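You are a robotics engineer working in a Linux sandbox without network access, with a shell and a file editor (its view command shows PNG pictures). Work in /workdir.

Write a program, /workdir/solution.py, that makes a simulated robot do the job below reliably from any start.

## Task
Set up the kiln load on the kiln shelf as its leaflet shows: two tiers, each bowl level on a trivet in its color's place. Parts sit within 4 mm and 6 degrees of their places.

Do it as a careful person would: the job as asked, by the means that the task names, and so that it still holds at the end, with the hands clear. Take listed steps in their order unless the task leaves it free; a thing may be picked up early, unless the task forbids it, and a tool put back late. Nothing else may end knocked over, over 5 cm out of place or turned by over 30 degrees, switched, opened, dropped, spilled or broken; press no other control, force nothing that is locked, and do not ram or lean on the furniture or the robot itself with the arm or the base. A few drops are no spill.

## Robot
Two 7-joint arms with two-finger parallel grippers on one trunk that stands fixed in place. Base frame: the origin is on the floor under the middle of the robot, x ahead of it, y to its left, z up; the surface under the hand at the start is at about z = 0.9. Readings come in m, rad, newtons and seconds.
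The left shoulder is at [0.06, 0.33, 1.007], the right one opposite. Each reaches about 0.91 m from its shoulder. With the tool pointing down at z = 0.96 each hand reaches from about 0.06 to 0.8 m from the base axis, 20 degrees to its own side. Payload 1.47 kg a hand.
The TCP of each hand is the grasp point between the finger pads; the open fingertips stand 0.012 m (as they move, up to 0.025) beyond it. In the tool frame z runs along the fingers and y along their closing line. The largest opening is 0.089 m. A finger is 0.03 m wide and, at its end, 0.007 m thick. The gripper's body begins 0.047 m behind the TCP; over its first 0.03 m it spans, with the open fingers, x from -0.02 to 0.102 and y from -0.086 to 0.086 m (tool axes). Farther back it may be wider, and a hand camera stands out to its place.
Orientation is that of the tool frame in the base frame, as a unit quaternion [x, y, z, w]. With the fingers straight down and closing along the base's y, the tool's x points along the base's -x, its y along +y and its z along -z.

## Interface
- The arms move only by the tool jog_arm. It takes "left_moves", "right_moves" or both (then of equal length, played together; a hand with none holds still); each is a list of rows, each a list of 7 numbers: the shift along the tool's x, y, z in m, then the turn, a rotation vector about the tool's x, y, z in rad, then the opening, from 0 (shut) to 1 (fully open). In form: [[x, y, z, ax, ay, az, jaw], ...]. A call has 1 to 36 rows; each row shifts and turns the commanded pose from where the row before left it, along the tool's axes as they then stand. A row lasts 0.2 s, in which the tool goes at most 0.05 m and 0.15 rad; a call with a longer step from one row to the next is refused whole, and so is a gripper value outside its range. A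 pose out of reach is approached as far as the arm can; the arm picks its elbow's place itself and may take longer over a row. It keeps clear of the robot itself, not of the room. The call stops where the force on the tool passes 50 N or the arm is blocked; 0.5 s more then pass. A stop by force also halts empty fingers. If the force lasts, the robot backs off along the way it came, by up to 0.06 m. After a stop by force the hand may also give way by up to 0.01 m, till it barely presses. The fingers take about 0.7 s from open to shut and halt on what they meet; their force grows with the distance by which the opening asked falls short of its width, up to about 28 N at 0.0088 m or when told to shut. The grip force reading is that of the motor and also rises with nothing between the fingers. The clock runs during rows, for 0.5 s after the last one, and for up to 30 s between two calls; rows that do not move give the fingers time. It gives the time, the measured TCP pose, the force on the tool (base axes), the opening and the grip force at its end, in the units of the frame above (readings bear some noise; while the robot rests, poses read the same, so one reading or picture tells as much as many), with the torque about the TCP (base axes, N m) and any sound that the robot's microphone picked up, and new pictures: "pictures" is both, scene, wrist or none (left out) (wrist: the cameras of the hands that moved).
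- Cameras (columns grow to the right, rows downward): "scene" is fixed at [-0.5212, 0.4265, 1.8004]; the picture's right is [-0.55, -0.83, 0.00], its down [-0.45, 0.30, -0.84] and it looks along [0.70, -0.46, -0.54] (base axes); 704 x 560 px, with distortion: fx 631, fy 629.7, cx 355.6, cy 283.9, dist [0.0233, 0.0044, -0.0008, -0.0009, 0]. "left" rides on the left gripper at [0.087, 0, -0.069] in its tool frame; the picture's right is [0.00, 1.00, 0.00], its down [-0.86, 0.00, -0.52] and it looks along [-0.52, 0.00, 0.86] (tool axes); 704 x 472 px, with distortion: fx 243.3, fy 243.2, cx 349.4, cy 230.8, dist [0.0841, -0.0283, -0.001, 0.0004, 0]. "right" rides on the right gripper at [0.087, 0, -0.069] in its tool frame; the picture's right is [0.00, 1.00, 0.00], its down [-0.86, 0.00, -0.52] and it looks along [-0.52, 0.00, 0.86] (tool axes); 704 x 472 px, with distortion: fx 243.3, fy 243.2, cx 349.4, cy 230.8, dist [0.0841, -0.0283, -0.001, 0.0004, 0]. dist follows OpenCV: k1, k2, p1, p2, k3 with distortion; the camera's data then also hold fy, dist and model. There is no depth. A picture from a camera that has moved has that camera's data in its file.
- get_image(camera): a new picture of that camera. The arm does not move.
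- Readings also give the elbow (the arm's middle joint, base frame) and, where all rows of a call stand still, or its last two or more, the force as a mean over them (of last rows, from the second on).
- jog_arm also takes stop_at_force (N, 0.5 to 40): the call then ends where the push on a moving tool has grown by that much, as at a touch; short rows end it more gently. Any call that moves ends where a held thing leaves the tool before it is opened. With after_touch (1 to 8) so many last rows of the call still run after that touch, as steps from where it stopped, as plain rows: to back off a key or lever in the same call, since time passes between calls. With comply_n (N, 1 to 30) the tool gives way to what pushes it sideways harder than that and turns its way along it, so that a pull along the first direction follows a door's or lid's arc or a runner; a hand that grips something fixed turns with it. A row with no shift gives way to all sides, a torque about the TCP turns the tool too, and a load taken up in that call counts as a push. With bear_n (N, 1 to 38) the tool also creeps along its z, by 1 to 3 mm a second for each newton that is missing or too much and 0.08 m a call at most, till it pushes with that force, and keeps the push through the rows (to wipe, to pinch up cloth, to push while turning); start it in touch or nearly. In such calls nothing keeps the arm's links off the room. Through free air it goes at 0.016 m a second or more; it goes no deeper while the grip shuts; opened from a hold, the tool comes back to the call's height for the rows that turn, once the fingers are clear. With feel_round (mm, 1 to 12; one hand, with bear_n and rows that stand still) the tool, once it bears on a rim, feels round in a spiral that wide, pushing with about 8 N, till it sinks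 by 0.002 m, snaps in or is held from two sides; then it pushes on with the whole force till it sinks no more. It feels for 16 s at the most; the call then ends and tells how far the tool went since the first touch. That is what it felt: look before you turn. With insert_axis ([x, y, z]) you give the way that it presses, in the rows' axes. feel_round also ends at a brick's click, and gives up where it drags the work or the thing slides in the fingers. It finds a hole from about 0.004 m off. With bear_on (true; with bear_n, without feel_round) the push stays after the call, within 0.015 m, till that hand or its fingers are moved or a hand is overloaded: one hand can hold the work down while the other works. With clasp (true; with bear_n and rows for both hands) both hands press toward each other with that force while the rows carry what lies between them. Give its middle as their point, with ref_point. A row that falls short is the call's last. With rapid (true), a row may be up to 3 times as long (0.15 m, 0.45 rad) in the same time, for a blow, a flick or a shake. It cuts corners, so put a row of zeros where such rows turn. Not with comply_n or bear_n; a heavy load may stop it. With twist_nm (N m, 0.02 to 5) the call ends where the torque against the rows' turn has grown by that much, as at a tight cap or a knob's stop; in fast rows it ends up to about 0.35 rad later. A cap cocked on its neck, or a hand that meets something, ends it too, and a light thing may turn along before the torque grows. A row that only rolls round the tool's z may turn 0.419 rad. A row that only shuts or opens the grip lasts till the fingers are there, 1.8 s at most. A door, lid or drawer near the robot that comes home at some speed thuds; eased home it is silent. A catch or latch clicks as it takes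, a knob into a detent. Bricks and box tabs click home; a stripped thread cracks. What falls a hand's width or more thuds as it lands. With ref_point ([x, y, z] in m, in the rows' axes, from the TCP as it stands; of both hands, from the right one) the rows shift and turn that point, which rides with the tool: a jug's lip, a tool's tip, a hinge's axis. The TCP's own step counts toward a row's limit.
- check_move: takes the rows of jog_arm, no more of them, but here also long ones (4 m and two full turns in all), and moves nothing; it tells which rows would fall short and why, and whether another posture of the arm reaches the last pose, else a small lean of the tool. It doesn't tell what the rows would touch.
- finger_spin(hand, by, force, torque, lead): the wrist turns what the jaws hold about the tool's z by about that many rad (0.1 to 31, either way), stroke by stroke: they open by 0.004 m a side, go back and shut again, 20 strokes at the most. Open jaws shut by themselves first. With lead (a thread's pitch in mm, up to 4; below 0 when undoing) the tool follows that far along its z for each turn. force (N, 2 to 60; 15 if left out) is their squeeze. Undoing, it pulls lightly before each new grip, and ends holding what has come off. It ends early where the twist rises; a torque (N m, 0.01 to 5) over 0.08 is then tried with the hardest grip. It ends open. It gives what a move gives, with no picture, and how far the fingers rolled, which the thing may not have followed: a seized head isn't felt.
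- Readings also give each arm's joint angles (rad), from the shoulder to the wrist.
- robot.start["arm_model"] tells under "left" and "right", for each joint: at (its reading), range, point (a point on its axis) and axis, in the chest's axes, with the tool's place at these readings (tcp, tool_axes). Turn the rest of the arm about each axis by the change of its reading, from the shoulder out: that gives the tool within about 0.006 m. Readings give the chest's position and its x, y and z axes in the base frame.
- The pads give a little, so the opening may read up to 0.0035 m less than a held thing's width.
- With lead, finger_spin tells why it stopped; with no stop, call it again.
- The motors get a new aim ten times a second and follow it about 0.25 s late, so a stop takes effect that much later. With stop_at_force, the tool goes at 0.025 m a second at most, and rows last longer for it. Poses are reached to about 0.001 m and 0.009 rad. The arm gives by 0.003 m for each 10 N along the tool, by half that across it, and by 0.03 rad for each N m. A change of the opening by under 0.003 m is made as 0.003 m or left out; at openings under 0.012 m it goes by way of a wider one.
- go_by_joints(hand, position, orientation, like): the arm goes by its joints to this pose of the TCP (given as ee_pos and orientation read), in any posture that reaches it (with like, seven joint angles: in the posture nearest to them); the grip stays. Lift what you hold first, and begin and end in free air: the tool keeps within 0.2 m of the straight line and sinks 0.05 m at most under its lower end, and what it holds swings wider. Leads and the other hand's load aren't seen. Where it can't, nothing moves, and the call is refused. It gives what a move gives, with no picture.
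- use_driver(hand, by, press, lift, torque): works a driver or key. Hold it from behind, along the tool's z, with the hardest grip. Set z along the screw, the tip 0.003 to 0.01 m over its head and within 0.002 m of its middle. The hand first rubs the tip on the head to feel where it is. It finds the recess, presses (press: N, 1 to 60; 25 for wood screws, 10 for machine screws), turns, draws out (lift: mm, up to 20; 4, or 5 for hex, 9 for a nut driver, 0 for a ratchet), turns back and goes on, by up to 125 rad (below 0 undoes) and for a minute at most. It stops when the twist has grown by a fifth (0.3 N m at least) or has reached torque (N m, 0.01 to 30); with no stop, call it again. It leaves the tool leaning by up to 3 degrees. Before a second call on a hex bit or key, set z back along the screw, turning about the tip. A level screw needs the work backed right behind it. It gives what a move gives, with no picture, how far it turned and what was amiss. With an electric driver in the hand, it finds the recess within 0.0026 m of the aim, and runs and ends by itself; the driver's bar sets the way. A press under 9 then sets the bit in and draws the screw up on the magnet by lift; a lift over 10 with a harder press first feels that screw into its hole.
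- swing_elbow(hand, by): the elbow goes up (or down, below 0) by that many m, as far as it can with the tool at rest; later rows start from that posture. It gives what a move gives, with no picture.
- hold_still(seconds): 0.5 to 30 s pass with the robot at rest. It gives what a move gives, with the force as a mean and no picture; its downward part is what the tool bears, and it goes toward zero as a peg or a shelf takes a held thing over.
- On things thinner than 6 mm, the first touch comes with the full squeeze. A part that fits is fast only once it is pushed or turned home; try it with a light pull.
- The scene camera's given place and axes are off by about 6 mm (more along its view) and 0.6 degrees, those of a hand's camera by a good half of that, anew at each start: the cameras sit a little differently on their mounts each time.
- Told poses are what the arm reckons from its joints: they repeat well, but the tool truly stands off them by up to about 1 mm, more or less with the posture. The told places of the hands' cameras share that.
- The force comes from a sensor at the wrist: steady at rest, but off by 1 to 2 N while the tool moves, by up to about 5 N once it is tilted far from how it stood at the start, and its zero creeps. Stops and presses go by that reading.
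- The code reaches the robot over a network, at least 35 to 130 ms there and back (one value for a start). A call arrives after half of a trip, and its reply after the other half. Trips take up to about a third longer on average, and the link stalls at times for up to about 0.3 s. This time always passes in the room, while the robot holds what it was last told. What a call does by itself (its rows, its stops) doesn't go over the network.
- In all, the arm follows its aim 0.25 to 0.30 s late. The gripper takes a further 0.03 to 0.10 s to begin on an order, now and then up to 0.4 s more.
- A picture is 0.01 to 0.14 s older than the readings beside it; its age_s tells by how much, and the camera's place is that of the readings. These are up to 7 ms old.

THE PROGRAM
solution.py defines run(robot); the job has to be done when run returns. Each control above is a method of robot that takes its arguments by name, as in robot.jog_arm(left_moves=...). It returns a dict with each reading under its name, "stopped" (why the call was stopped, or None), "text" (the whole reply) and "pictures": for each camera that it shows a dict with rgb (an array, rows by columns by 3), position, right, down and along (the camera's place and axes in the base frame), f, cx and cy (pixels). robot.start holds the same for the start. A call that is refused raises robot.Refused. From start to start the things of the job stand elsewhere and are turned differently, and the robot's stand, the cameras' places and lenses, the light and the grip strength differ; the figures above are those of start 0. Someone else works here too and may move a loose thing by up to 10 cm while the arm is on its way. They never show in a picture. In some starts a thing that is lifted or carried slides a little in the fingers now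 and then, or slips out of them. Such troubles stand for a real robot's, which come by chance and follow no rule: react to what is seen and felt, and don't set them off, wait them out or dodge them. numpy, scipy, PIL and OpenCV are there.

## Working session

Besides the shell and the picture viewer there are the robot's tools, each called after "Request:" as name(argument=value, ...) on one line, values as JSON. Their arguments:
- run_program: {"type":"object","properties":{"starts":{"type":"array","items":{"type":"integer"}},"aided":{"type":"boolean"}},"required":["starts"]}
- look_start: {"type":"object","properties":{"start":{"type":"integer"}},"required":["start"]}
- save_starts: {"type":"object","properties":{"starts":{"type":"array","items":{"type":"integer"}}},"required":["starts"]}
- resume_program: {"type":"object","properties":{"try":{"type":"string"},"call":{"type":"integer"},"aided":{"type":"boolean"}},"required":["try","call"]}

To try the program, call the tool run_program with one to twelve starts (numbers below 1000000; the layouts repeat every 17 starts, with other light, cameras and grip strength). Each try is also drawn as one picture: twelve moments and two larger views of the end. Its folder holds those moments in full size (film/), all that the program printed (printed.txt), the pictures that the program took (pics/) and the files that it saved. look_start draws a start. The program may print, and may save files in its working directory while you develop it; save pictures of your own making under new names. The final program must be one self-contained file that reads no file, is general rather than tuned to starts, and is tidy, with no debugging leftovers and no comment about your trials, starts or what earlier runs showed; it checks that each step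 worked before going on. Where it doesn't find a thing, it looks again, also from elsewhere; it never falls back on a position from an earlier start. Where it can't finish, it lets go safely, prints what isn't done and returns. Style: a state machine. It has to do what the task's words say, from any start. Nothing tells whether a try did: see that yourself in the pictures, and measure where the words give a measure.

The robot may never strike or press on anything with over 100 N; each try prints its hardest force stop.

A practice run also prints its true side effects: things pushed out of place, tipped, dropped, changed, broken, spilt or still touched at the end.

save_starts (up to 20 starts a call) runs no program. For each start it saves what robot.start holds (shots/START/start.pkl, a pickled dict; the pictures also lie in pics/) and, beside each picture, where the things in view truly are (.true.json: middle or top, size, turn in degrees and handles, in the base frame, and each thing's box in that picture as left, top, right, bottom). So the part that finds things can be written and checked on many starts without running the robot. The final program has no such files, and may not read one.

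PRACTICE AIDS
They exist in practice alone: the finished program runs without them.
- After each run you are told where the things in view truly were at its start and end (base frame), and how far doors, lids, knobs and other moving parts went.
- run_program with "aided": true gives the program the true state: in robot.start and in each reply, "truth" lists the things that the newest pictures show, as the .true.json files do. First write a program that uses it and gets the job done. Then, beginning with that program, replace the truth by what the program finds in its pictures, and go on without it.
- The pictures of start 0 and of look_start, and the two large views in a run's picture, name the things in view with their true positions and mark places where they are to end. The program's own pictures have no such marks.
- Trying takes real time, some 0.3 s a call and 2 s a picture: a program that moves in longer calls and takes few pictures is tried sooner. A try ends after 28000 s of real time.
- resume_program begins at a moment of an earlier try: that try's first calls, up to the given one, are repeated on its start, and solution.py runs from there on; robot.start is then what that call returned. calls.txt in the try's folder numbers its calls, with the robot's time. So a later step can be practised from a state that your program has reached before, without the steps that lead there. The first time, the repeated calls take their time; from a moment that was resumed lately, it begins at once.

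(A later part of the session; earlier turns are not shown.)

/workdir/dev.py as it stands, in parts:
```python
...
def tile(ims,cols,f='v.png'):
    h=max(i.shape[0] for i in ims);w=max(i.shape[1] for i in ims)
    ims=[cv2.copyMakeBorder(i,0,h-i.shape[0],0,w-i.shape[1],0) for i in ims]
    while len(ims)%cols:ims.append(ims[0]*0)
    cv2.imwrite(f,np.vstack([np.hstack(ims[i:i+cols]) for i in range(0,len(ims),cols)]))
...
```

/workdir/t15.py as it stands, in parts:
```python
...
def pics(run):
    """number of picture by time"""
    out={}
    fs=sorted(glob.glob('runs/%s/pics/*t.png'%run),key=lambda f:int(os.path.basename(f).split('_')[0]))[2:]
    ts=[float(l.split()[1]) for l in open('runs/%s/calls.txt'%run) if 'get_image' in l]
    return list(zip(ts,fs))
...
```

```bash
cd /workdir && cat src/f_plan.py; cat build.sh ed.py t15.py dev.py
```

```text
# ------------------------------------------------------------------------------------------------
# Grasps and routes
# ------------------------------------------------------------------------------------------------

HOVER = 0.035
LOW_CLUTTER = 0.03
NEARLY_UPRIGHT = 0.35
APPROACH = {"trivet": 0.018, "bowl": 0.058, "post": 0.040, "deck": 0.034}
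RELEASE = {"trivet": 0.014, "bowl": 0.054, "post": 0.034, "deck": 0.028}
WIDTHS = {"trivet": (0.0006, 0.004), "bowl": (0.039, 0.046), "post": (0.018, 0.024), "deck": (0.0105, 0.016)}


# The leans at which a fallen part may be set down, the best first. A bowl on its rim rolls upright.
RIGHTING = {"trivet": (0, -np.pi / 2, np.pi), "bowl": (0, 1.66, np.pi), "post": (0, np.pi / 2), "deck": (0,)}


def hold(on_part, on_tool, yaw, pitch):
    """The tool's pose in a part's frame that brings two points together, given in millimetres."""
    return frame(MM * np.array(on_part), pointing(yaw, pitch)) @ frame(-MM * np.array(on_tool))


def upright_grips(kind):
    """The ways to hold a part that stands and stays upright, each with a cost."""
    for pitch in (0, -0.15, 0.15, -0.3, 0.3, -0.45, 0.45):
        dip = 15.5 * abs(np.sin(pitch))
        if kind == "trivet":
            if pitch > -0.4:
                yield 0, hold((20, 0, 4 + dip), (0, 0, 24.5), 0, pitch)
            yield 4, hold((20, 0, 4 + dip), (0, 0, 24.5), np.pi, pitch)
        elif kind == "bowl":
            yield 0, hold((0, 0, 20), (np.interp(pitch, (-0.3, 0), (0, 5.5)), 0, 15), 0, pitch)
        elif kind == "post":
            yield 0, hold((0, 0, 45), (0, 0, 14.5), 0, pitch)
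        elif abs(pitch) < 0.4:
            for yaw in ALL_ROUND:
                yield 0, hold((0, 0, 30 + dip / 2), (0, 0, 13), yaw, pitch)


def turning_grips(kind):
    """Ways to hold a part from any side, down to the corner of the fingertips, each with a cost."""
    pinch, tip = {"trivet": ((19.5, 0, 10), 24.5), "bowl": ((0, 0, 17), 24), "post": ((0, 0, 42), 25.5)}[kind]
    pads = [(0, 0, 10), (0.3, 0, 6), (1, 0, 2)] + [(cost, side * aside, inset) for side in (1, -1) for cost, aside, inset
                                                   in ((0.5, 9, 6), (1, 9, 3), (1.5, 14, 1))]
    other_wings = body("trivet")[len(body("trivet")) // 3:]
    for (cost, aside, inset), yaw, pitch in product(pads, (0, np.pi), np.arange(36) * TURN / 36):
        grip = hold(pinch, (aside, 0, tip - inset), yaw, pitch)
        x, y, z = apply(inverse(grip), other_wings).T / MM
        if kind != "trivet" or not np.any((np.abs(x) < 16.5) & (np.abs(y) < 22) & (z < tip + 1)):
            yield 1 + cost, grip


def like_poses(kind, pose, seat=None):
    """The poses that are as good as this one. On a trivet, its seat, a bowl is held between the wings."""
    if kind == "bowl" and seat is not None:
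        return [pose @ level(yaw=heading(inverse(pose) @ seat) + yaw) for yaw in THREE_WAYS]
    poses = [pose]
    if kind in ("bowl", "post") and np.sin(tilt(pose)) > LEANING:
        poses = [frame(pose[:3, 3], attitude(np.arctan2(pose[1, 2], pose[0, 2]), tilt(pose)))]
    if kind == "post" and tilt(pose) > 1:
        poses.append(poses[0] @ frame(POST_HEIGHT * UP, attitude(0, np.pi)))
    yaws = {"deck": [0], "trivet": THREE_WAYS}.get(kind, ALL_ROUND)
    return [each @ level(yaw=yaw) for each in poses for yaw in yaws]


def shortfall(value, least, ample):
    """A cost that is nought from ample on, one at least, and endless under that."""
    return np.inf if value < least else max(0.0, (ample - value) / (ample - least)) ** 2


def pose_cost(arm, tool, points, obstacles, floor=TABLE):
    """How awkward a pose of the tool is: by its lean, the arm's reach and what is near the hand."""
    lean, roll = np.pi - tilt(tool), abs(tool[2, 1])
    if lean > 1.1 or roll > 0.5 or (points @ tool[2, :3]).min() + tool[2, 3] < floor + 1.2 * MM:
        return np.inf
    cost = (5 * lean ** 2 + 20 * roll ** 2 + shortfall(np.pi - abs(arm.twist(tool)), 0.3, 0.8)
            + 2 * shortfall(min(arm.slack(tool), arm.slack(raised(tool, HOVER))), 0.006, 0.04))
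    if cost == np.inf:
        return cost
    return cost + 5 * shortfall(obstacles.clearance(apply(tool, points)), 3 * MM, 11 * MM)


def upper_hull(heights):
    """The lowest profile over the heights that has no dip."""
    hull = []
    for index, height in enumerate(heights):
        while len(hull) > 1 and ((heights[hull[-1]] - heights[hull[-2]]) * (index - hull[-2])
                                 <= (height - heights[hull[-2]]) * (hull[-1] - hull[-2])):
            hull.pop()
        hull.append(index)
    return np.interp(np.arange(len(heights)), hull, heights[hull])


def route(arm, start, end, points, obstacles, least_height):
    """Poses from start to end, low but clear of everything, or None. points are in the tool frame."""
    def drawn_in(pose, distance):
        return frame(distance * unit(np.r_[arm.shoulder[:2] - pose[:2, 3], 0])) @ pose

    def height(pose, margin, floor):
        placed = apply(pose, points)
        return pose[2, 3] + max(obstacles.lift(placed, margin), TABLE + floor + margin - placed[:, 2].min())

    for margin, floor in ((0.016, least_height), (0.016, LOW_CLUTTER), (0.008, LOW_CLUTTER)):
        options = []
        for first, second in ((0, 0), (0.08, 0), (0, 0.08), (0.08, 0.08), (0.16, 0), (0, 0.16), (0.16, 0.16)):
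            corners = [start] + [drawn_in(start, first)] * (first > 0) + [drawn_in(end, second)] * (second > 0) + [end]
            poses = [start] + [pose for pair in zip(corners, corners[1:]) for pose in arm.sweep(*pair)]
            if min(pose[0, 3] for pose in poses) < min(0.24, start[0, 3], end[0, 3]) - MM:
                continue
            heights = upper_hull(np.array([height(pose, margin, floor) for pose in poses]))
            poses = [raised(pose, z - pose[2, 3]) for pose, z in zip(poses, heights)]
            if all(arm.slack(pose) > min(0.003, arm.slack(start) - MM) for pose in poses):
                options.append((heights.max() + (first + second) / 3, poses + [end]))
                if heights.max() < max(heights[0], heights[-1]) + 0.02:
                    break
        if options:
            return min(options, key=lambda option: option[0])[1]
    return None


@dataclass(eq=False)
class Transfer:
    """A way to bring a part to a goal; place is None where the goal is a spot on the counter."""
    cost: float
    arm: Arm
    part: Thing
    grip: np.ndarray
    source: np.ndarray
    goal: np.ndarray
    place: Place
    setbacks: int = 0


def seat_of(things, kind, pose):
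    """The pose of the trivet that a bowl sits on, else None."""
    return next((thing.pose for thing in things if kind == "bowl" and tilt(pose) < NEARLY_UPRIGHT
                 and thing.kind == "trivet" and np.linalg.norm(thing.middle - pose[:3, 3]) < 10 * MM), None)


def surroundings(things, part, pose):
    """What the hand has to keep clear of while it holds a part at a pose, and the floor there."""
    floor, seat = lowest(part.kind, pose), seat_of(things, part.kind, pose)
    others = [thing for thing in things if thing is not part and thing.pose is not seat]
    return Obstacles(others, above=floor + 6 * MM), floor


def transfers(arms, things, part, goals, place):
    """The ways to bring a part with one grasp to one of the goals, which are pairs of cost and poses."""
    kind, seat = part.kind, seat_of(things, part.kind, part.pose)
    to_upright = all(tilt(poses[0]) < LEANING for _, poses in goals)
    grips = list(upright_grips(kind)) if to_upright and tilt(part.pose) < NEARLY_UPRIGHT else []
    if place is None and seat is None and kind in RESTS and not (part.upright and to_upright):
        grips += turning_grips(kind)
    points = np.vstack([hand_points(APPROACH[kind]), *finger_blocks(WIDTHS[kind][1])])
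    starts = [(0, like_poses(kind, part.pose, seat), surroundings(things, part, part.pose))]
    ends = [(cost, poses, surroundings(things, part, poses[0])) for cost, poses in goals]

    def rated(arm, grip, choices):
        costs = [(extra + pose_cost(arm, pose @ grip, points, *near), pose)
                 for extra, poses, near in choices for pose in poses]
        return sorted((each for each in costs if each[0] < np.inf), key=lambda each: each[0])[:24]

    for arm, (cost, grip) in product(arms, grips):
        sources = rated(arm, grip, starts)
        targets = rated(arm, grip, ends) if sources else []
        for first, source in sources if targets else []:
            first += 6 * sum(np.linalg.norm(row_between(miss, source @ grip) * (20, 20, 20, 1, 1, 1)) < 0.4
                             for miss in part.misses)
            twist = arm.twist(source @ grip)
            second, target = min(((each + 0.1 * abs(arm.twist(pose @ grip) - twist), pose) for each, pose in targets),
                                 key=lambda each: each[0])
            turning = 0.05 * abs(twist - arm.twist(arm.aim))
            yield Transfer(cost + first + second + turning + 0.3 * arm.parked, arm, part, grip, source, target, place)
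#!/bin/bash
cd /workdir; cat src/[a-z]_*.py > lib.py
if [ "$1" = final ]; then grep -v '# DEV$' lib.py > /tmp/s.py; python tidy.py /tmp/s.py solution.py; elif [ "$1" = dev ]; then sed "s/DROP = 0.0 /DROP = ${2:-0.0} /" lib.py > solution.py; fi
def sub(f,*pairs):
    s=open('src/'+f).read()
    for a,b in zip(pairs[::2],pairs[1::2]):
        assert s.count(a)==1,(f,s.count(a),a)
        s=s.replace(a,b)
    open('src/'+f,'w').write(s)
def between(f,a,b,new):
    s=open('src/'+f).read();assert s.count(a)==1,(f,a,s.count(a));i=s.index(a);j=s.index(b,i+1)
    open('src/'+f,'w').write(s[:i]+new+s[j:])
from dev import *
def pics(run):
    """number of picture by time"""
    out={}
    fs=sorted(glob.glob('runs/%s/pics/*t.png'%run),key=lambda f:int(os.path.basename(f).split('_')[0]))[2:]
    ts=[float(l.split()[1]) for l in open('runs/%s/calls.txt'%run) if 'get_image' in l]
    return list(zip(ts,fs))
def crop(v,p,r=.032,size=300):
    c=v.project(np.array([p]))[0];d=np.linalg.norm(p-v.eye);h=r*v.focal[0]/d*1.15
    s=size/(2*h);M=np.float32([[s,0,size/2-s*c[0]],[0,s,size/2-s*c[1]]])
    return cv2.warpAffine(np.uint8(v.rgb[...,::-1]),M,(size,size),flags=cv2.INTER_CUBIC),M
def cams(run):
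    l=[x for x in open('runs/%s/log.txt'%run) if ' things ' in x][-1];m=eval(l.split('things')[1]);c=[Camera(),Camera()]
    for a,v in zip(c,m):a.mount=np.array(v)/1000
    return c
if __name__=='__main__':
    run='013_start2';P=pics(run);C=cams(run)
    vs=[load(f,C) for t,f in P if 403<t<417]
    ims=[]
    for v in vs:
        for p in ([.544,-.226,.935],[.477,-.22,.935],[.485,-.152,.935],[.551,-.16,.935]):
            ims.append(crop(v,np.array(p))[0])
    tile(ims,4)
import json,glob,time,sys,os,pickle
from lib import *
np.set_printoptions(precision=4,suppress=True,linewidth=200)
MT={'left':[.085,-.0008,-.069],'right':[.0867,-.0007,-.0692]}
def load(f,mounts,opening=.089):
    c=json.load(open(f[:-4]+'.json'));c['rgb']=cv2.imread(f)[...,::-1];h='left' if 'left' in f else 'right'
    R=np.array([c['right'],c['down'],c['along']]).T;u,_,v=np.linalg.svd(R)
    m=frame(MT[h],np.array([[0,1,0],[-.8555,0,-.5178],[-.5178,0,.8555]]).T)
    v=View(c,mounts[h=="right"],frame(c['position'],u@v)@inverse(m),opening);v.f=f;return v
def survey(n):
    d='runs/%s_start%d/pics/'%('008' if n<9 else '009',n);mounts=[Camera(),Camera()]
    return [load(f,mounts) for f in sorted(glob.glob(d+'*t.png')) if '/000' not in f],mounts
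def truth(n):
    T={}
    for f in glob.glob('shots/%d/pics/*.true.json'%n):
        for t in json.load(open(f))['things']:T[(t['name'],tuple(t['centre']))]=t
    out=[]
    for t in T.values():
        k=t['name'].split()[-1];y=np.radians(t['yaw']+90);c=np.array(t['centre'])
        if k=='trivet':c[:2]-=.0063*np.array([np.cos(y),np.sin(y)])
        out.append((k,t['name'].split()[0],level(c[0],c[1],.9,y)))
    return out
def draw(v,items,scale=1):
    im=cv2.resize(np.uint8(v.rgb[...,::-1]),None,fx=scale,fy=scale,interpolation=cv2.INTER_CUBIC)
    for k,T in items:
        e=outline_in(v,k,T);p=v.project(apply(T,e[:,:3]))
        if len(p):
          for q,s in zip(p,v.sees(p)):
            if abs(q).max()<3000:cv2.circle(im,tuple(np.int32(((q+.5)*scale-.5)*16)),10,(0,255,0) if s else (0,0,255),-1,16,4)
    return im
def tile(ims,cols,f='v.png'):
    h=max(i.shape[0] for i in ims);w=max(i.shape[1] for i in ims)
    ims=[cv2.copyMakeBorder(i,0,h-i.shape[0],0,w-i.shape[1],0) for i in ims]
    while len(ims)%cols:ims.append(ims[0]*0)
    cv2.imwrite(f,np.vstack([np.hstack(ims[i:i+cols]) for i in range(0,len(ims),cols)]))
def calsurvey(n):
    sh,m=pickle.load(open('cal.pkl','rb'))[n];vs,mounts=survey(n)
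    for a,b in zip(mounts,m):a.mount=b.copy()
    for v in vs:v.update()
    return vs,sh
def runviews(run,nums,opening=.089):
    import re
    f=[x for x in ('runs/%s/log.txt'%run,'runs/%s/printed.txt'%run) if os.path.exists(x)][0]
    l=[x for x in open(f) if ' things ' in x][-1];m=eval(l.split('things')[1]);cams=[Camera(),Camera()]
    for c,v in zip(cams,m):c.mount=np.array(v)/1000
    return [load(glob.glob('runs/%s/pics/%03d_*t.png'%(run,n))[0],cams,opening) for n in nums]
```

```bash
cd /workdir && grep -v "hyp\|free \|review" runs/015_start2/log.txt | cut -c1-190 | head -220
```

```text
   78 21 views 122 spots 22 things [[0.8, 3.0, -4.5, -5.1, 5.0, -0.5], [-2.0, 3.8, -1.0, -0.8, 1.9, 0.9]]
   78 trivet for the red bowl right cost 0.1 [ 0.653 -0.146] pitch -0.00 -0.00
   92   hover 0.86 [0.0 0.1 0.0|0.0 0.0 0.2] T<-0.4 -0.4 -0.1|0.0 t0>
  100   base shelf 0.86 [0.4 -0.4 0.0|-0.0 0.0 0.0] T<-0.2 0.2 0.1|0.3 t0>
  100   held 1.5 0.85 [0.2 0.1 -0.6|0.1 -0.2 -0.1] T<-0.9 -0.4 0.1|0.2 t0>
  107   touch True [-0.3 0.0 0.1|-0.3 0.0 -0.0] [0.1, 0.1, 0.4] T<-0.7 -0.3 0.1|0.3 t0>
  110   base shelf 0.86 [-0.2 0.1 0.0|-0.0 0.0 0.0] T<0.0 0.2 0.1|0.3 t0>
  110   check 0.86 [-0.4 0.1 0.0|-0.0 0.0 0.3] T<-0.4 -0.2 0.1|-0.0 t0>
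  110 trivet for the yellow bowl right cost 0.1 [0.373 0.224] pitch 0.00 -0.00
  115   hover 0.82 [0.8 0.5 0.0|0.0 0.0 0.1] T<-0.4 0.0 -0.1|0.3 t0>
  125   base shelf 0.82 [0.2 0.1 -0.0|-0.0 0.0 0.0] T<-0.2 0.1 0.1|0.3 t0>
  125   held 1.5 0.85 [2.2 0.1 -0.4|0.1 -4.3 -0.1] T<-0.1 -0.6 -4.2|0.4 t4>
  132   touch True [0.2 -0.2 3.3|-0.1 -0.0 0.0] [0.0, 0.1, 0.2] T<-0.6 -1.2 -0.9|0.3 t4>
  150 INSPECT [ 0.543 -0.227  0.921] right 4
  150 trivet for the green bowl right cost 0.1 [ 0.369 -0.189] pitch 0.00 0.00
  154   hover 0.80 [0.4 -0.2 0.0|0.0 -0.0 -0.4] T<-1.0 -1.1 -0.0|0.4 t0>
  162   base shelf 0.86 [-0.3 -0.3 -0.0|-0.0 0.0 0.1] T<0.4 -0.1 0.0|0.2 t0>
  162   held 1.5 0.81 [-0.0 -0.1 -0.5|0.0 -0.8 0.0] T<-0.5 -0.7 0.3|0.5 t0>
  169   touch True [-0.0 -0.3 -0.1|-0.2 0.0 0.3] [0.3, 0.0, 0.6] T<-0.7 -1.1 0.0|1.2 t0>
  172   base shelf 0.86 [-0.1 0.2 0.0|0.0 -0.0 -0.1] T<0.5 -0.2 0.0|0.3 t0>
  172   check 0.67 [0.4 -0.6 -0.0|0.0 0.0 -0.1] T<-1.3 -0.5 0.0|1.4 t0>
  172 trivet for the blue bowl right cost 0.3 [ 0.458 -0.007] pitch 0.00 -0.00
  179   hover 0.82 [0.2 0.6 0.0|0.0 -0.0 0.4] T<0.2 -0.1 -0.0|-0.6 t0>
  188   base shelf 0.82 [0.6 -0.1 -0.0|0.0 0.0 -0.1] T<-0.1 -0.1 0.0|0.3 t0>
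  188   held 1.5 0.86 [0.1 -0.3 -0.1|-0.1 0.3 -0.0] T<-0.7 0.2 0.5|-0.7 t0>
  195   touch True [0.1 0.6 -0.1|-0.1 -0.0 -0.2] [-0.1, 0.0, 0.3] T<-0.7 0.5 0.0|-0.7 t0>
  198   base shelf 0.81 [0.1 -0.4 -0.0|0.0 0.0 0.0] T<-0.2 0.3 0.0|0.3 t0>
  198   check 0.85 [-0.1 0.1 0.0|0.0 0.0 -1.0] T<-0.9 0.1 0.0|0.3 t0>
  198 red bowl right cost 0.9 [ 0.575 -0.635] pitch -0.00 -0.00
  203   hover 0.83 [0.6 0.6 0.0|0.0 -0.0 0.0] T<0.3 -0.6 -0.0|64.0 t0>
  214   base shelf 0.75 [-0.1 0.7 0.0|-0.0 -0.0 -0.1] T<-0.1 -0.4 0.0|0.4 t0>
  214   held 43.5 0.59 [-1.0 0.1 -0.0|0.0 1.2 0.0] T<-0.5 1.9 -0.3|64.5 t0>
  221   touch True [-0.1 0.6 0.1|0.1 0.2 -0.1] [0.7, 0.0, 0.3] T<0.1 2.5 0.0|64.4 t0>
  224   base shelf 0.85 [-0.1 0.3 -0.0|0.0 -0.0 0.1] T<0.1 -0.7 0.0|0.3 t0>
  224   check 0.78 [-1.5 3.0 -0.0|0.0 -0.0 -0.0] T<1.8 -0.8 0.0|64.3 t0>
  237 INSPECT [ 0.549 -0.157  0.929] right 4
  237 yellow bowl right cost 1.7 [ 0.744 -0.402] pitch -0.15 -0.15
  243   hover 0.82 [0.2 0.4 0.0|-0.0 -0.0 0.0] T<-1.1 -0.6 0.0|-168.0 t0>
  254   base shelf 0.80 [0.3 0.3 -0.0|-0.0 -0.0 -0.1] T<-0.3 -0.5 -0.0|0.4 t0>
  254   held 42.9 0.52 [3.7 0.3 -2.1|0.2 -4.3 0.0] T<-0.3 0.4 0.0|-167.7 t0>
  254   SLID
  261   touch True [0.6 0.2 2.9|0.1 -0.2 0.1] [-0.1, 0.4, 0.5] T<1.5 0.2 -1.0|-167.6 t4>
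  277 INSPECT [ 0.544 -0.226  0.929] right 4
  277 green bowl right cost 0.3 [ 0.521 -0.527] pitch -0.00 -0.00
  283   hover 0.83 [0.1 0.5 0.0|-0.0 -0.0 0.0] T<-0.3 0.0 -0.0|77.0 t0>
  293   base shelf 0.66 [0.0 -0.3 -0.0|-0.0 -0.0 -0.0] T<-0.0 0.0 0.0|0.3 t0>
  293   held 42.3 0.71 [0.9 -0.8 -0.8|-0.1 -1.3 0.0] T<0.2 -0.7 -1.0|75.5 t4>
  300   touch True [-0.4 0.4 -0.6|-0.1 -0.1 -0.2] [0.1, 0.1, 0.5] T<-0.5 -0.2 -1.0|75.3 t4>
  303   base shelf 0.86 [0.0 -0.1 -0.0|0.0 0.0 0.0] T<-0.0 0.1 0.0|0.3 t0>
  303   check 0.83 [-0.4 -0.3 0.0|-0.0 -0.0 -0.0] T<-0.2 0.1 -0.0|75.3 t0>
  303 blue bowl right cost 1.1 [ 0.684 -0.62 ] pitch 0.15 0.15
  311   hover 0.83 [0.4 0.0 -0.0|-0.0 0.0 -0.0] T<0.3 -0.9 0.0|11.0 t0>
  321   base shelf 0.55 [-0.5 0.4 -0.0|0.0 -0.0 -0.0] T<0.5 -0.3 0.0|0.4 t0>
  321   held 42.3 0.61 [-0.2 -0.3 0.2|0.0 0.8 -0.0] T<-2.3 1.3 0.0|13.3 t4>
  329   touch True [0.6 -0.2 -0.7|-0.0 0.2 0.1] [0.0, -0.3, 0.9] T<-2.0 1.0 -1.0|13.4 t4>
  331   base shelf 0.82 [0.2 0.1 0.0|0.0 0.0 -0.0] T<0.3 -0.4 0.0|0.4 t0>
  331   check 0.83 [-1.1 1.1 -0.0|-0.0 0.0 -0.0] T<0.0 -0.3 0.0|14.4 t0>
  331 back left post right cost 0.1 [ 0.39  -0.035] pitch 0.00 0.00
  337   hover 0.66 [0.0 0.6 -0.0|0.0 -0.0 -0.0] T<-0.5 -0.2 0.0|-117.0 t0>
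  345   base shelf 0.70 [0.2 -0.4 -0.0|0.0 0.0 0.0] T<0.1 -0.0 0.0|0.3 t0>
  345   held 21.9 0.68 [0.2 -0.0 -0.2|0.4 -0.5 -0.0] T<-0.2 -1.2 -0.6|-116.2 t1>
  352   touch True [-0.8 -0.1 0.2|-0.2 0.3 0.1] [0.2, 0.0, 0.9] T<-0.7 -0.3 0.0|-116.7 t1>
  355   base shelf 0.61 [0.2 -0.1 0.0|0.0 0.0 0.0] T<-0.0 0.1 0.0|0.3 t0>
  355   check 0.72 [-0.8 -0.7 -0.0|-0.0 -0.0 0.0] T<0.1 -0.7 0.0|-115.7 t0>
  355 back right post right cost 0.0 [ 0.379 -0.314] pitch -0.00 0.00
  359   hover 0.60 [-0.5 0.6 -0.0|-0.0 0.0 -0.0] T<-0.1 -0.2 0.0|50.0 t0>
  367   base shelf 0.65 [0.2 0.4 0.0|0.0 -0.0 0.0] T<-0.2 -0.3 0.0|0.3 t0>
  367   held 21.3 0.12 [-3.2 -1.2 -0.6|-0.9 5.2 0.1] T<0.2 0.2 -11.7|45.2 t1>
  367   SLID
  372   touch True [-0.8 0.1 16.3|-0.1 0.1 0.1] [0.8, -0.1, 1.1] T<0.9 0.2 2.0|45.3 t8>
  376   touch True [-0.2 -0.3 16.0|-0.5 0.1 0.1] [0.7, 0.0, 0.6] T<2.8 0.9 2.0|45.3 t11>
  381   touch True [-3.7 0.1 14.9|-0.1 0.3 -0.0] [0.1, 0.0, 0.9] T<0.6 1.1 1.0|45.3 t15>
  386   touch True [-0.4 1.0 15.7|0.2 0.3 -0.1] [0.3, -0.2, 0.6] T<3.7 1.2 2.0|44.3 t15>
  390   touch True [-1.7 -0.8 15.1|-0.1 0.4 -0.1] [0.3, -0.5, 0.7] T<3.2 -0.0 1.0|44.3 t16>
  394   touch True [-1.6 -0.9 15.0|-0.1 0.6 0.1] [0.6, -0.9, 1.2] T<4.5 -0.6 1.0|44.3 t18>
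  399   touch True [-2.8 0.8 14.7|-0.5 0.5 0.2] [0.5, 0.3, 0.6] T<3.7 1.2 1.0|44.3 t21>
  404   touch True [2.1 -0.2 15.6|0.1 -0.2 0.1] [0.1, -0.2, 0.7] T<8.5 -0.1 2.0|44.3 t21>
  408   touch True [-4.1 -0.0 13.9|-0.1 0.4 0.1] [1.3, 0.2, 0.9] T<3.2 -0.0 1.0|43.3 t23>
  408 STOP set_down: the post does not sink home
  408   recover [ 0.584 -0.272  0.982] 0.0213
  412   held 21.3 0.15 [-0.2 1.5 -1.5|0.1 2.5 -0.0] T<7.3 0.3 -12.9|43.3 t24>
  416   touch True [0.0 -0.5 10.6|-0.1 -0.1 0.1] [-0.3, 0.1, 0.8] T<7.2 -0.3 -2.0|43.0 t24>
  435 INSPECT [ 0.379 -0.315  0.927] right 4
  518 SEARCH
  546 INSPECT [ 0.399 -0.38   0.911] right 4
  546   truth [('post', [0.394, -0.317, 0.911], 90)]
  564 INSPECT [ 0.74  -0.068  0.937] right 4
  564   truth [('post', [0.394, -0.317, 0.911], 90)]
  657 SEARCH
  678 INSPECT [ 0.415 -0.452  0.911] right 4
  678   truth [('post', [0.394, -0.317, 0.911], 90)]
   found post  0.70 [ 0.393 -0.316  0.911] tilt 90 from [ 0.379 -0.315  0.927]
   check: right hand would fall short: row 22 (row 22: joint 4 at its end (1 is at the shoulder); short by 0.017 m and 0.0 rad; another posture of the arm reaches the last pose)
   check: right hand would fall short: row 19 (row 19: joint 4 at its end (1 is at the shoulder); short by 0.019 m and 0.0 rad; another posture of the arm reaches the last pose)
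   check: right hand would fall short: row 19 (row 19: joint 4 at its end (1 is at the shoulder); short by 0.019 m and 0.0 rad; another posture of the arm reaches the last pose)
  690 ASIDE post [ 0.38 -0.31] tilt 90>0 right cost 8.7 [ 0.42  -0.323] pitch -0.70 0.87
  696   hover 0.68 [0.0 0.3 -0.8|-1.5 0.0 -0.0] T[[0.394, -0.317, 0.911], 90]
  704   held 21.6 0.67 [-0.2 -0.1 1.0|-0.0 0.4 0.1] T<-0.7 -1.5 -1.4|-40.2 t178>
  711   touch True [0.0 0.2 1.2|-0.0 -0.1 0.0] [-0.5, -0.4, 0.7] T<0.2 -0.6 0.0|-40.0 t178>
  729 INSPECT [ 0.379 -0.314  0.928] right 4
  729 back right post right cost 0.0 [ 0.378 -0.315] pitch 0.00 -0.00
  732   hover 0.64 [-0.4 0.6 -0.0|-0.0 -0.0 -0.0] 
  740   base shelf 0.64 [0.0 0.6 -0.0|0.0 -0.0 -0.0] T<-0.3 -0.9 0.0|0.3 t0>
  740   held 21.9 0.70 [-0.1 -0.1 0.2|-0.1 0.2 -0.0] T<0.5 0.0 -0.4|125.2 t180>
  748   touch True [0.6 0.3 0.1|0.3 0.0 0.1] [0.0, 0.1, 0.6] T<1.7 -0.1 0.0|125.3 t180>
  750   base shelf 0.62 [-0.2 -0.0 -0.0|0.0 -0.0 0.0] T<-0.1 -0.9 0.0|0.3 t0>
  750   check 0.69 [0.7 -0.1 -0.0|0.0 0.0 0.0] T<1.1 0.2 0.0|125.3 t180>
  750 front left post right cost 0.2 [ 0.66  -0.075] pitch 0.15 0.15
  754   hover 0.62 [-0.1 1.0 -0.0|0.0 -0.0 -0.0] T<0.1 -0.3 0.1|51.0 t0>
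  762   base shelf 0.78 [0.1 -0.7 0.0|0.0 -0.0 0.0] T<-0.1 -0.2 0.0|0.3 t0>
  762   held 21.6 0.67 [2.6 -0.4 2.7|-0.3 -0.4 0.0] T<0.2 -0.4 -4.2|48.4 t0>
  762   SLID
  770   touch True [-1.0 0.0 1.3|0.0 0.3 0.0] [-0.2, 0.3, 0.5] T<0.7 -0.4 0.0|48.3 t1>
  772   base shelf 0.77 [-0.0 0.0 -0.0|0.0 0.0 0.0] T<-0.1 -0.2 0.0|0.3 t0>
  772   check 0.72 [0.4 -0.4 -0.0|0.0 -0.0 0.0] T<0.4 -0.0 0.0|49.3 t0>
  772 front right post right cost 0.4 [0.431 0.048] pitch 0.15 0.15
  776   hover 0.67 [-0.1 0.5 -0.0|-0.0 -0.0 -0.0] T<0.9 -0.6 0.1|-130.0 t0>
  786   base shelf 0.63 [0.5 -0.1 -0.0|0.0 0.0 0.1] T<-0.6 -0.1 0.0|0.2 t0>
  786   held 21.6 0.72 [-0.2 -0.0 0.3|-0.1 0.8 0.0] T<-0.8 -0.7 -0.0|-129.7 t1>
  793   touch True [-0.2 -0.3 -0.1|-0.4 0.0 -0.1] [0.5, 0.1, 0.6] T<-0.5 -0.6 0.0|-130.8 t1>
  796   base shelf 0.62 [-0.2 0.2 -0.0|0.0 0.0 -0.0] 
  796   check 0.70 [-0.8 -0.7 -0.0|-0.0 -0.0 0.0] 
  812 INSPECT [ 0.514 -0.19   0.907] right 4
  812 deck right cost 0.1 [ 0.58  -0.393] pitch -0.00 0.00
  816   hover 0.69 [0.2 0.4 -0.0|0.0 0.0 0.0] 
  823   held 14.1 0.70 [-0.1 0.1 -0.1|-0.0 0.2 -0.0] 
  831   touch True [-0.5 -0.1 -0.4|-0.0 0.1 0.0] [0.0, -0.4, -2.0] T<0.3 -0.3 0.1|0.4 t0>
  834   check 0.66 [-0.2 -0.0 -0.2|-0.0 -0.0 -0.1] T<0.4 -0.3 0.2|0.4 t0>
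  834 trivet for the orange bowl right cost 0.3 [ 0.535 -0.032] pitch 0.15 0.15
  838   hover 0.87 [0.8 0.3 0.0|-0.0 0.0 0.5] T<-0.5 0.4 -0.1|-0.6 t0>
  845   base deck 0.64 [-0.6 -0.2 0.0|0.0 0.0 -0.0] T<1.1 -0.1 0.2|0.4 t0>
  845   held 1.5 0.50 [-0.5 -0.1 0.3|-0.1 0.8 -0.0] T<-0.5 0.3 -0.1|0.5 t0>
  853   touch True [0.1 0.1 -0.4|0.0 -0.2 -0.1] [-0.1, -0.2, 1.1] T<-1.1 0.4 -0.5|0.4 t0>
  855   base deck 0.64 [0.1 -0.1 -0.0|0.0 -0.0 0.0] T<1.0 0.0 0.2|0.4 t0>
  855   check 0.66 [-0.0 -0.1 -0.0|-0.0 -0.0 -0.8] T<0.0 0.1 -0.5|1.3 t0>
  862 trivet for the purple bowl left cost 0.7 [0.641 0.075] pitch 0.00 0.00
  870   hover 0.76 [1.1 0.8 0.0|0.0 0.0 -0.1] T[[0.404, 0.107, 0.91], 0]
  878   base deck 0.78 [0.5 0.1 0.0|0.0 0.0 -0.0] T<0.4 -0.0 0.2|0.5 t0>
  878   held 1.5 0.73 [0.9 -0.3 -1.3|-0.0 -3.0 0.1] T[[0.483, -0.148, 0.921], 0]
  886   touch True [-0.4 -0.5 -0.5|-0.1 -0.3 -0.2] [-0.3, 0.5, 1.0] T[[0.483, -0.148, 0.921], 0]
  889   base deck 0.81 [0.1 -0.2 0.0|0.0 -0.0 0.0] T<0.3 0.1 0.2|0.5 t0>
  889   check 0.61 [-0.9 -0.4 0.0|-0.0 -0.0 -0.0] T[[0.483, -0.148, 0.921], 0]
  912 INSPECT [ 0.495 -0.147  0.975] right 4
  912 trivet for the white bowl right cost 1.0 [0.4   0.113] pitch 0.30 0.30
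  917   hover 0.86 [1.4 0.0 0.0|-0.0 0.0 0.3] T<-1.1 -0.4 -0.1|0.0 t0>
  925   base deck 0.69 [0.3 -0.1 -0.0|0.0 -0.0 -0.0] T<-0.0 0.7 0.3|0.4 t0>
  925   held 1.5 0.87 [-0.1 -0.3 -0.2|-0.0 -0.7 -0.0] T<-1.2 0.2 -0.1|-0.6 t0>
  933   touch True [-0.0 0.7 -0.0|0.1 -0.1 0.0] [0.6, -0.1, 0.7] T<-1.1 0.9 -0.4|-0.6 t0>
  936   base deck 0.71 [-0.1 -0.1 -0.0|0.0 -0.0 0.0] T<0.1 0.7 0.3|0.4 t0>
  936   check 0.86 [0.0 0.5 0.0|0.0 0.0 -0.3] T<-1.2 0.5 -0.4|-0.3 t0>
  936 orange bowl right cost 1.1 [ 0.713 -0.487] pitch 0.15 0.15
  940   hover 0.74 [-0.9 0.4 0.0|0.0 -0.0 -0.0] T<2.1 0.1 0.0|85.0 t0>
  949   base deck 0.69 [-0.2 0.7 -0.0|-0.0 0.0 0.0] T<0.3 0.0 0.3|0.4 t0>
  949   held 43.5 0.66 [1.2 -1.0 -0.3|-0.2 -1.6 0.0] T<1.4 -1.5 0.7|84.8 t0>
  957   touch True [0.4 0.8 -0.4|-0.1 0.0 0.1] [0.3, 0.0, 1.2] T<1.6 -0.5 -0.4|85.4 t0>
  959   base deck 0.64 [0.3 0.1 -0.0|0.0 0.0 0.0] T<-0.1 -0.1 0.3|0.4 t0>
  959   check 0.75 [-0.9 -1.3 0.0|0.0 -0.0 0.0] T<2.1 0.7 -0.4|85.4 t0>
  959 purple bowl right cost 0.2 [ 0.603 -0.522] pitch 0.00 0.00
  969   hover 0.83 [0.1 0.4 0.0|0.0 -0.0 -0.0] T[[0.544, -0.226, 0.929], 0]
  979   base deck 0.58 [-0.8 -0.5 -0.0|0.0 -0.0 -0.0] T<0.7 0.4 0.3|0.4 t0>
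  979   held 43.5 0.54 [0.9 0.1 -0.6|-0.0 -0.6 0.0] T[[0.485, -0.153, 0.929], 0]
  986   touch True [-0.1 -0.2 -0.3|-0.1 -0.3 -0.0] [0.4, 0.1, 0.6] T[[0.485, -0.153, 0.929], 0]
  989   base deck 0.61 [0.0 0.0 -0.0|0.0 -0.0 0.0] T<0.7 0.4 0.3|0.4 t0>
  989   check 0.78 [-2.9 -0.5 -0.0|-0.0 0.0 -0.0] T[[0.485, -0.153, 0.929], 0]
 1003 INSPECT [ 0.496 -0.149  0.983] right 4
 1003 white bowl right cost 0.1 [ 0.545 -0.706] pitch -0.00 -0.00
 1010   hover 0.73 [-1.3 -1.1 -0.0|-0.0 0.0 0.0] T[[0.544, -0.226, 0.929], 0]
 1020   base deck 0.55 [0.4 -0.3 -0.0|0.0 0.0 0.0] T<-0.0 0.6 0.3|0.4 t0>
 1020   held 42.9 0.58 [3.3 0.1 -0.8|-0.1 -3.0 -0.0] T[[0.477, -0.22, 0.929], 0]
 1020   SLID
 1027   touch True [-1.0 -0.0 0.5|0.0 -0.3 0.1] [-0.1, -0.1, 1.4] T[[0.477, -0.22, 0.929], 0]
 1030   base deck 0.58 [0.1 0.0 -0.0|0.0 -0.0 -0.0] T<-0.2 0.5 0.3|0.4 t0>
 1030   check 0.77 [-0.3 1.2 0.0|-0.0 0.0 0.0] T[[0.477, -0.22, 0.929], 0]
 1046 INSPECT [ 0.514 -0.191  0.96 ] right 4
```

```bash
cd /workdir && cat > t20.py <<'E'
from t15 import *
run=sys.argv[1];P=pics(run)
ims=[]
for t0 in map(float,sys.argv[2:]):
    t,f=min(P,key=lambda x:abs(x[0]-t0));im=cv2.imread(f)[120:472,170:530]
    im=cv2.resize(im,None,fx=1.35,fy=1.35,interpolation=cv2.INTER_CUBIC);cv2.putText(im,'%.0f'%t,(5,20),0,.7,(0,0,255),2);ims.append(im)
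tile(ims,3)
E
python t20.py 015_start2 359 362 367 754 757 762; grep shut runs/015_start2/log.txt | head -3; grep -c shut runs/015_start*/log.txt
```

```text
   96   shut 1.5 0.86 [0.7 0.6 -0.3|-0.0 0.0 -0.2] free [-0.6 -0.0 0.8|-0.0 2.3 0.1] T<-0.4 -1.0 -0.1|-0.0 t0>
  119   shut 1.5 0.70 [0.3 0.6 0.2|0.4 0.1 0.2] free [-0.6 -0.0 0.5|0.0 2.8 -0.1] T<-0.8 -0.3 -0.1|-0.1 t0>
  158   shut 1.5 0.69 [-0.1 0.3 -0.2|0.1 -0.1 -0.5] free [-0.7 0.0 1.1|-0.2 3.1 0.2] T<-0.3 -0.4 -0.0|0.7 t0>
runs/015_start10/log.txt:23
runs/015_start13/log.txt:20
runs/015_start15/log.txt:22
runs/015_start2/log.txt:21
```

View /workdir/v.png

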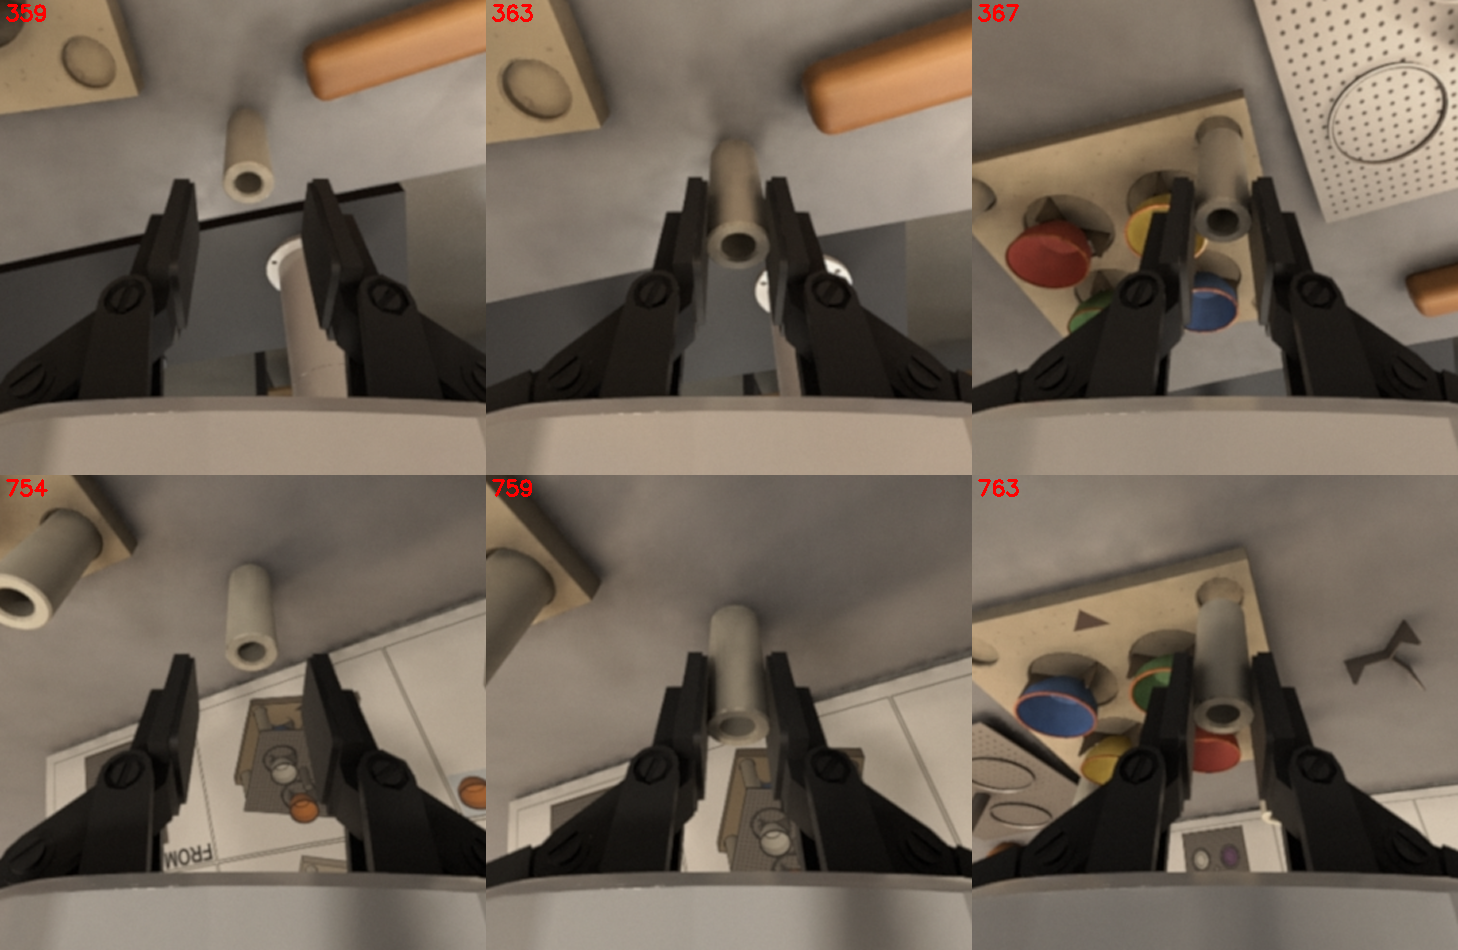

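```bash
cd /workdir && ls runs/ | tail -30; ls runs/015_start2 runs/015_start2/pics | head -20; grep -h "held" runs/01[2-5]*/log.txt | grep "T<" | awk '{print}' | sed 's/^ *[0-9]* *//' | sort -t' ' -k2,2n | cut -c1-110 | awk '{z=$0; split($0,a,"T<"); split(a[2],b,/[ |]/); if (b[3]<-1.4 || $0 ~ /t[3-9]>|t[12][0-9]>/) print z}'
```

```text
008_start7
008_start8
009_start10
009_start11
009_start12
009_start13
009_start14
009_start15
009_start16
009_start9
011_start0
011_start1
011_start8
012_start0
012_start1
012_start2
012_start3
012_start4
012_start5
012_start6
012_start7
013_start10
013_start13
013_start15
013_start2
014_start15
015_start10
015_start13
015_start15
015_start2
runs/015_start2:
calls.txt
film
film.png
log.txt
pics
printed.txt
solution.py

runs/015_start2/pics:
000_left.json
000_left.png
000_right.json
000_right.png
000_scene.json
000_scene.png
006_left.json
006_left.png
010_left.json
010_left.png
held 1.5 0.85 [0.1 -0.0 -0.7|-0.0 -3.7 0.0] T<-0.9 -0.6 -3.5|0.3 t4>
held 1.5 0.85 [0.1 -0.1 0.1|-0.2 -2.6 0.2] T<-0.5 -0.5 -2.4|0.4 t2>
held 1.5 0.85 [2.2 0.1 -0.4|0.1 -4.3 -0.1] T<-0.1 -0.6 -4.2|0.4 t4>
held 1.7 0.73 [1.2 -0.4 -0.4|0.1 -2.9 -0.2] T<0.4 0.4 -2.3|-0.0 t3>
held 1.7 0.85 [1.4 -0.1 -0.5|-0.0 -4.1 0.1] T<-0.3 0.5 -4.8|0.1 t5>
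held 1.7 0.85 [2.0 0.0 -0.7|0.0 -4.0 0.0] T<-0.6 -0.9 -3.8|-0.5 t5>
held 13.7 0.13 [-1.4 0.2 4.6|0.4 -0.0 0.4] T<-0.3 -0.4 -10.4|-0.5 t0>
held 13.7 0.83 [0.2 0.2 -5.1|-0.2 -0.0 0.1] T<-0.3 0.0 -4.8|0.2 t0>
held 14.1 0.35 [-0.3 -0.3 -4.0|-1.9 0.9 1.2] T<0.6 0.2 -7.7|0.9 t0>
held 14.1 0.81 [-0.3 0.4 -3.1|1.3 0.3 0.3] T<0.1 -0.1 -5.6|0.1 t2>
held 21.1 0.55 [3.1 0.3 1.5|0.1 -1.5 -0.0] T<-3.1 0.5 -2.1|14.7 t1>
held 21.1 0.71 [-2.5 -0.1 2.4|0.1 1.5 -0.0] T<4.5 0.1 -3.3|45.3 t1>
held 21.2 0.58 [1.8 -0.3 -2.0|-0.3 -2.6 0.0] T<1.6 0.2 -2.3|-106.2 t1>
held 21.3 0.12 [-3.2 -1.2 -0.6|-0.9 5.2 0.1] T<0.2 0.2 -11.7|45.2 t1>
held 21.3 0.15 [-0.2 1.5 -1.5|0.1 2.5 -0.0] T<7.3 0.3 -12.9|43.3 t24>
held 21.6 0.54 [-1.7 0.1 -0.2|-0.2 -2.1 -0.0] T<1.0 0.8 -6.4|-97.3 t0>
held 21.6 0.67 [2.6 -0.4 2.7|-0.3 -0.4 0.0] T<0.2 -0.4 -4.2|48.4 t0>
held 41.7 0.65 [-2.6 0.1 -1.8|0.2 -2.7 -0.1] T<-5.2 -0.7 -3.9|110.7 t8>
held 42.0 0.64 [0.4 0.6 1.1|0.0 -1.1 -0.0] T<0.5 0.9 -1.3|-44.3 t5>
held 42.0 0.70 [0.5 -0.3 0.5|-0.2 1.7 0.0] T<0.2 -1.0 -0.9|165.0 t3>
held 42.3 0.61 [-0.2 -0.3 0.2|0.0 0.8 -0.0] T<-2.3 1.3 0.0|13.3 t4>
held 42.3 0.71 [0.9 -0.8 -0.8|-0.1 -1.3 0.0] T<0.2 -0.7 -1.0|75.5 t4>
held 42.4 0.71 [0.8 0.1 0.7|0.2 1.6 -0.0] T<0.6 -0.4 -1.2|-45.8 t4>
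held 43.2 0.73 [-0.2 0.4 0.2|-0.0 0.7 -0.0] T<0.8 -0.9 -1.8|-5.3 t4>
held 43.7 0.61 [0.0 0.1 0.8|-0.2 0.7 -0.0] T<3.5 2.0 -0.2|94.6 t5>
held 43.7 0.70 [0.6 -0.7 -0.6|0.2 1.8 0.0] T<-3.9 0.5 2.2|94.1 t4>
held 43.7 0.75 [-0.0 0.3 -0.2|-0.1 -0.3 0.0] T<-2.7 0.3 -1.7|64.0 t5>
```

```bash
cd /workdir && sed -n 270,281p src/g_job.py; sed -n 60,75p runs/015_start2/calls.txt | cut -c1-200; cat runs/015_start2/pics/030_right.json
```

```text
    def note(self, *what):  # DEV
        print('%5.0f' % max(arm.reply['t'] for arm in self.arms), *what, file=LOG)  # DEV

    def true(self, arm, kind, pose):  # DEV
        ts = [t for t in arm.reply.get('truth') or [] if t['name'].split()[-1] == kind]  # DEV
        if not ts: return ''  # DEV
        t = min(ts, key=lambda t: np.linalg.norm(np.array(t['centre']) - middle(kind, pose)))  # DEV
        y = np.radians(t['yaw'] + 90); p = np.array(t['centre'])  # DEV
        if np.linalg.norm(p - middle(kind, pose)) > .03 or tilt(pose) > .3: return 'T' + str([t['centre'], t['tilt']])  # DEV
        if kind == 'trivet': p[:2] -= .0063 * np.array([np.cos(y), np.sin(y)])  # DEV
        p[2] = t['foot_top_z'][0]; return 'T<%.1f %.1f %.1f|%.1f t%d>' % (*(MM ** -1 * pose[:3, :3].T @ (p - pose[:3, 3])), np.degrees(wrap(y - heading(pose), PERIODS.get(kind, TURN))), t['tilt'])  # DEV

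60 72.6 s get_image
61 72.7 s check_move
62 75.3 s jog_arm
63 75.4 s get_image
64 75.5 s check_move
65 77.9 s jog_arm
66 78.0 s get_image
67 87.0 s check_move
68 92.2 s jog_arm
69 92.3 s get_image
70 93.4 s jog_arm
71 95.2 s jog_arm
72 96.3 s jog_arm
73 96.4 s get_image
74 99.5 s jog_arm
75 99.5 s get_imagecat: runs/015_start2/pics/030_right.json: No such file or directory
```

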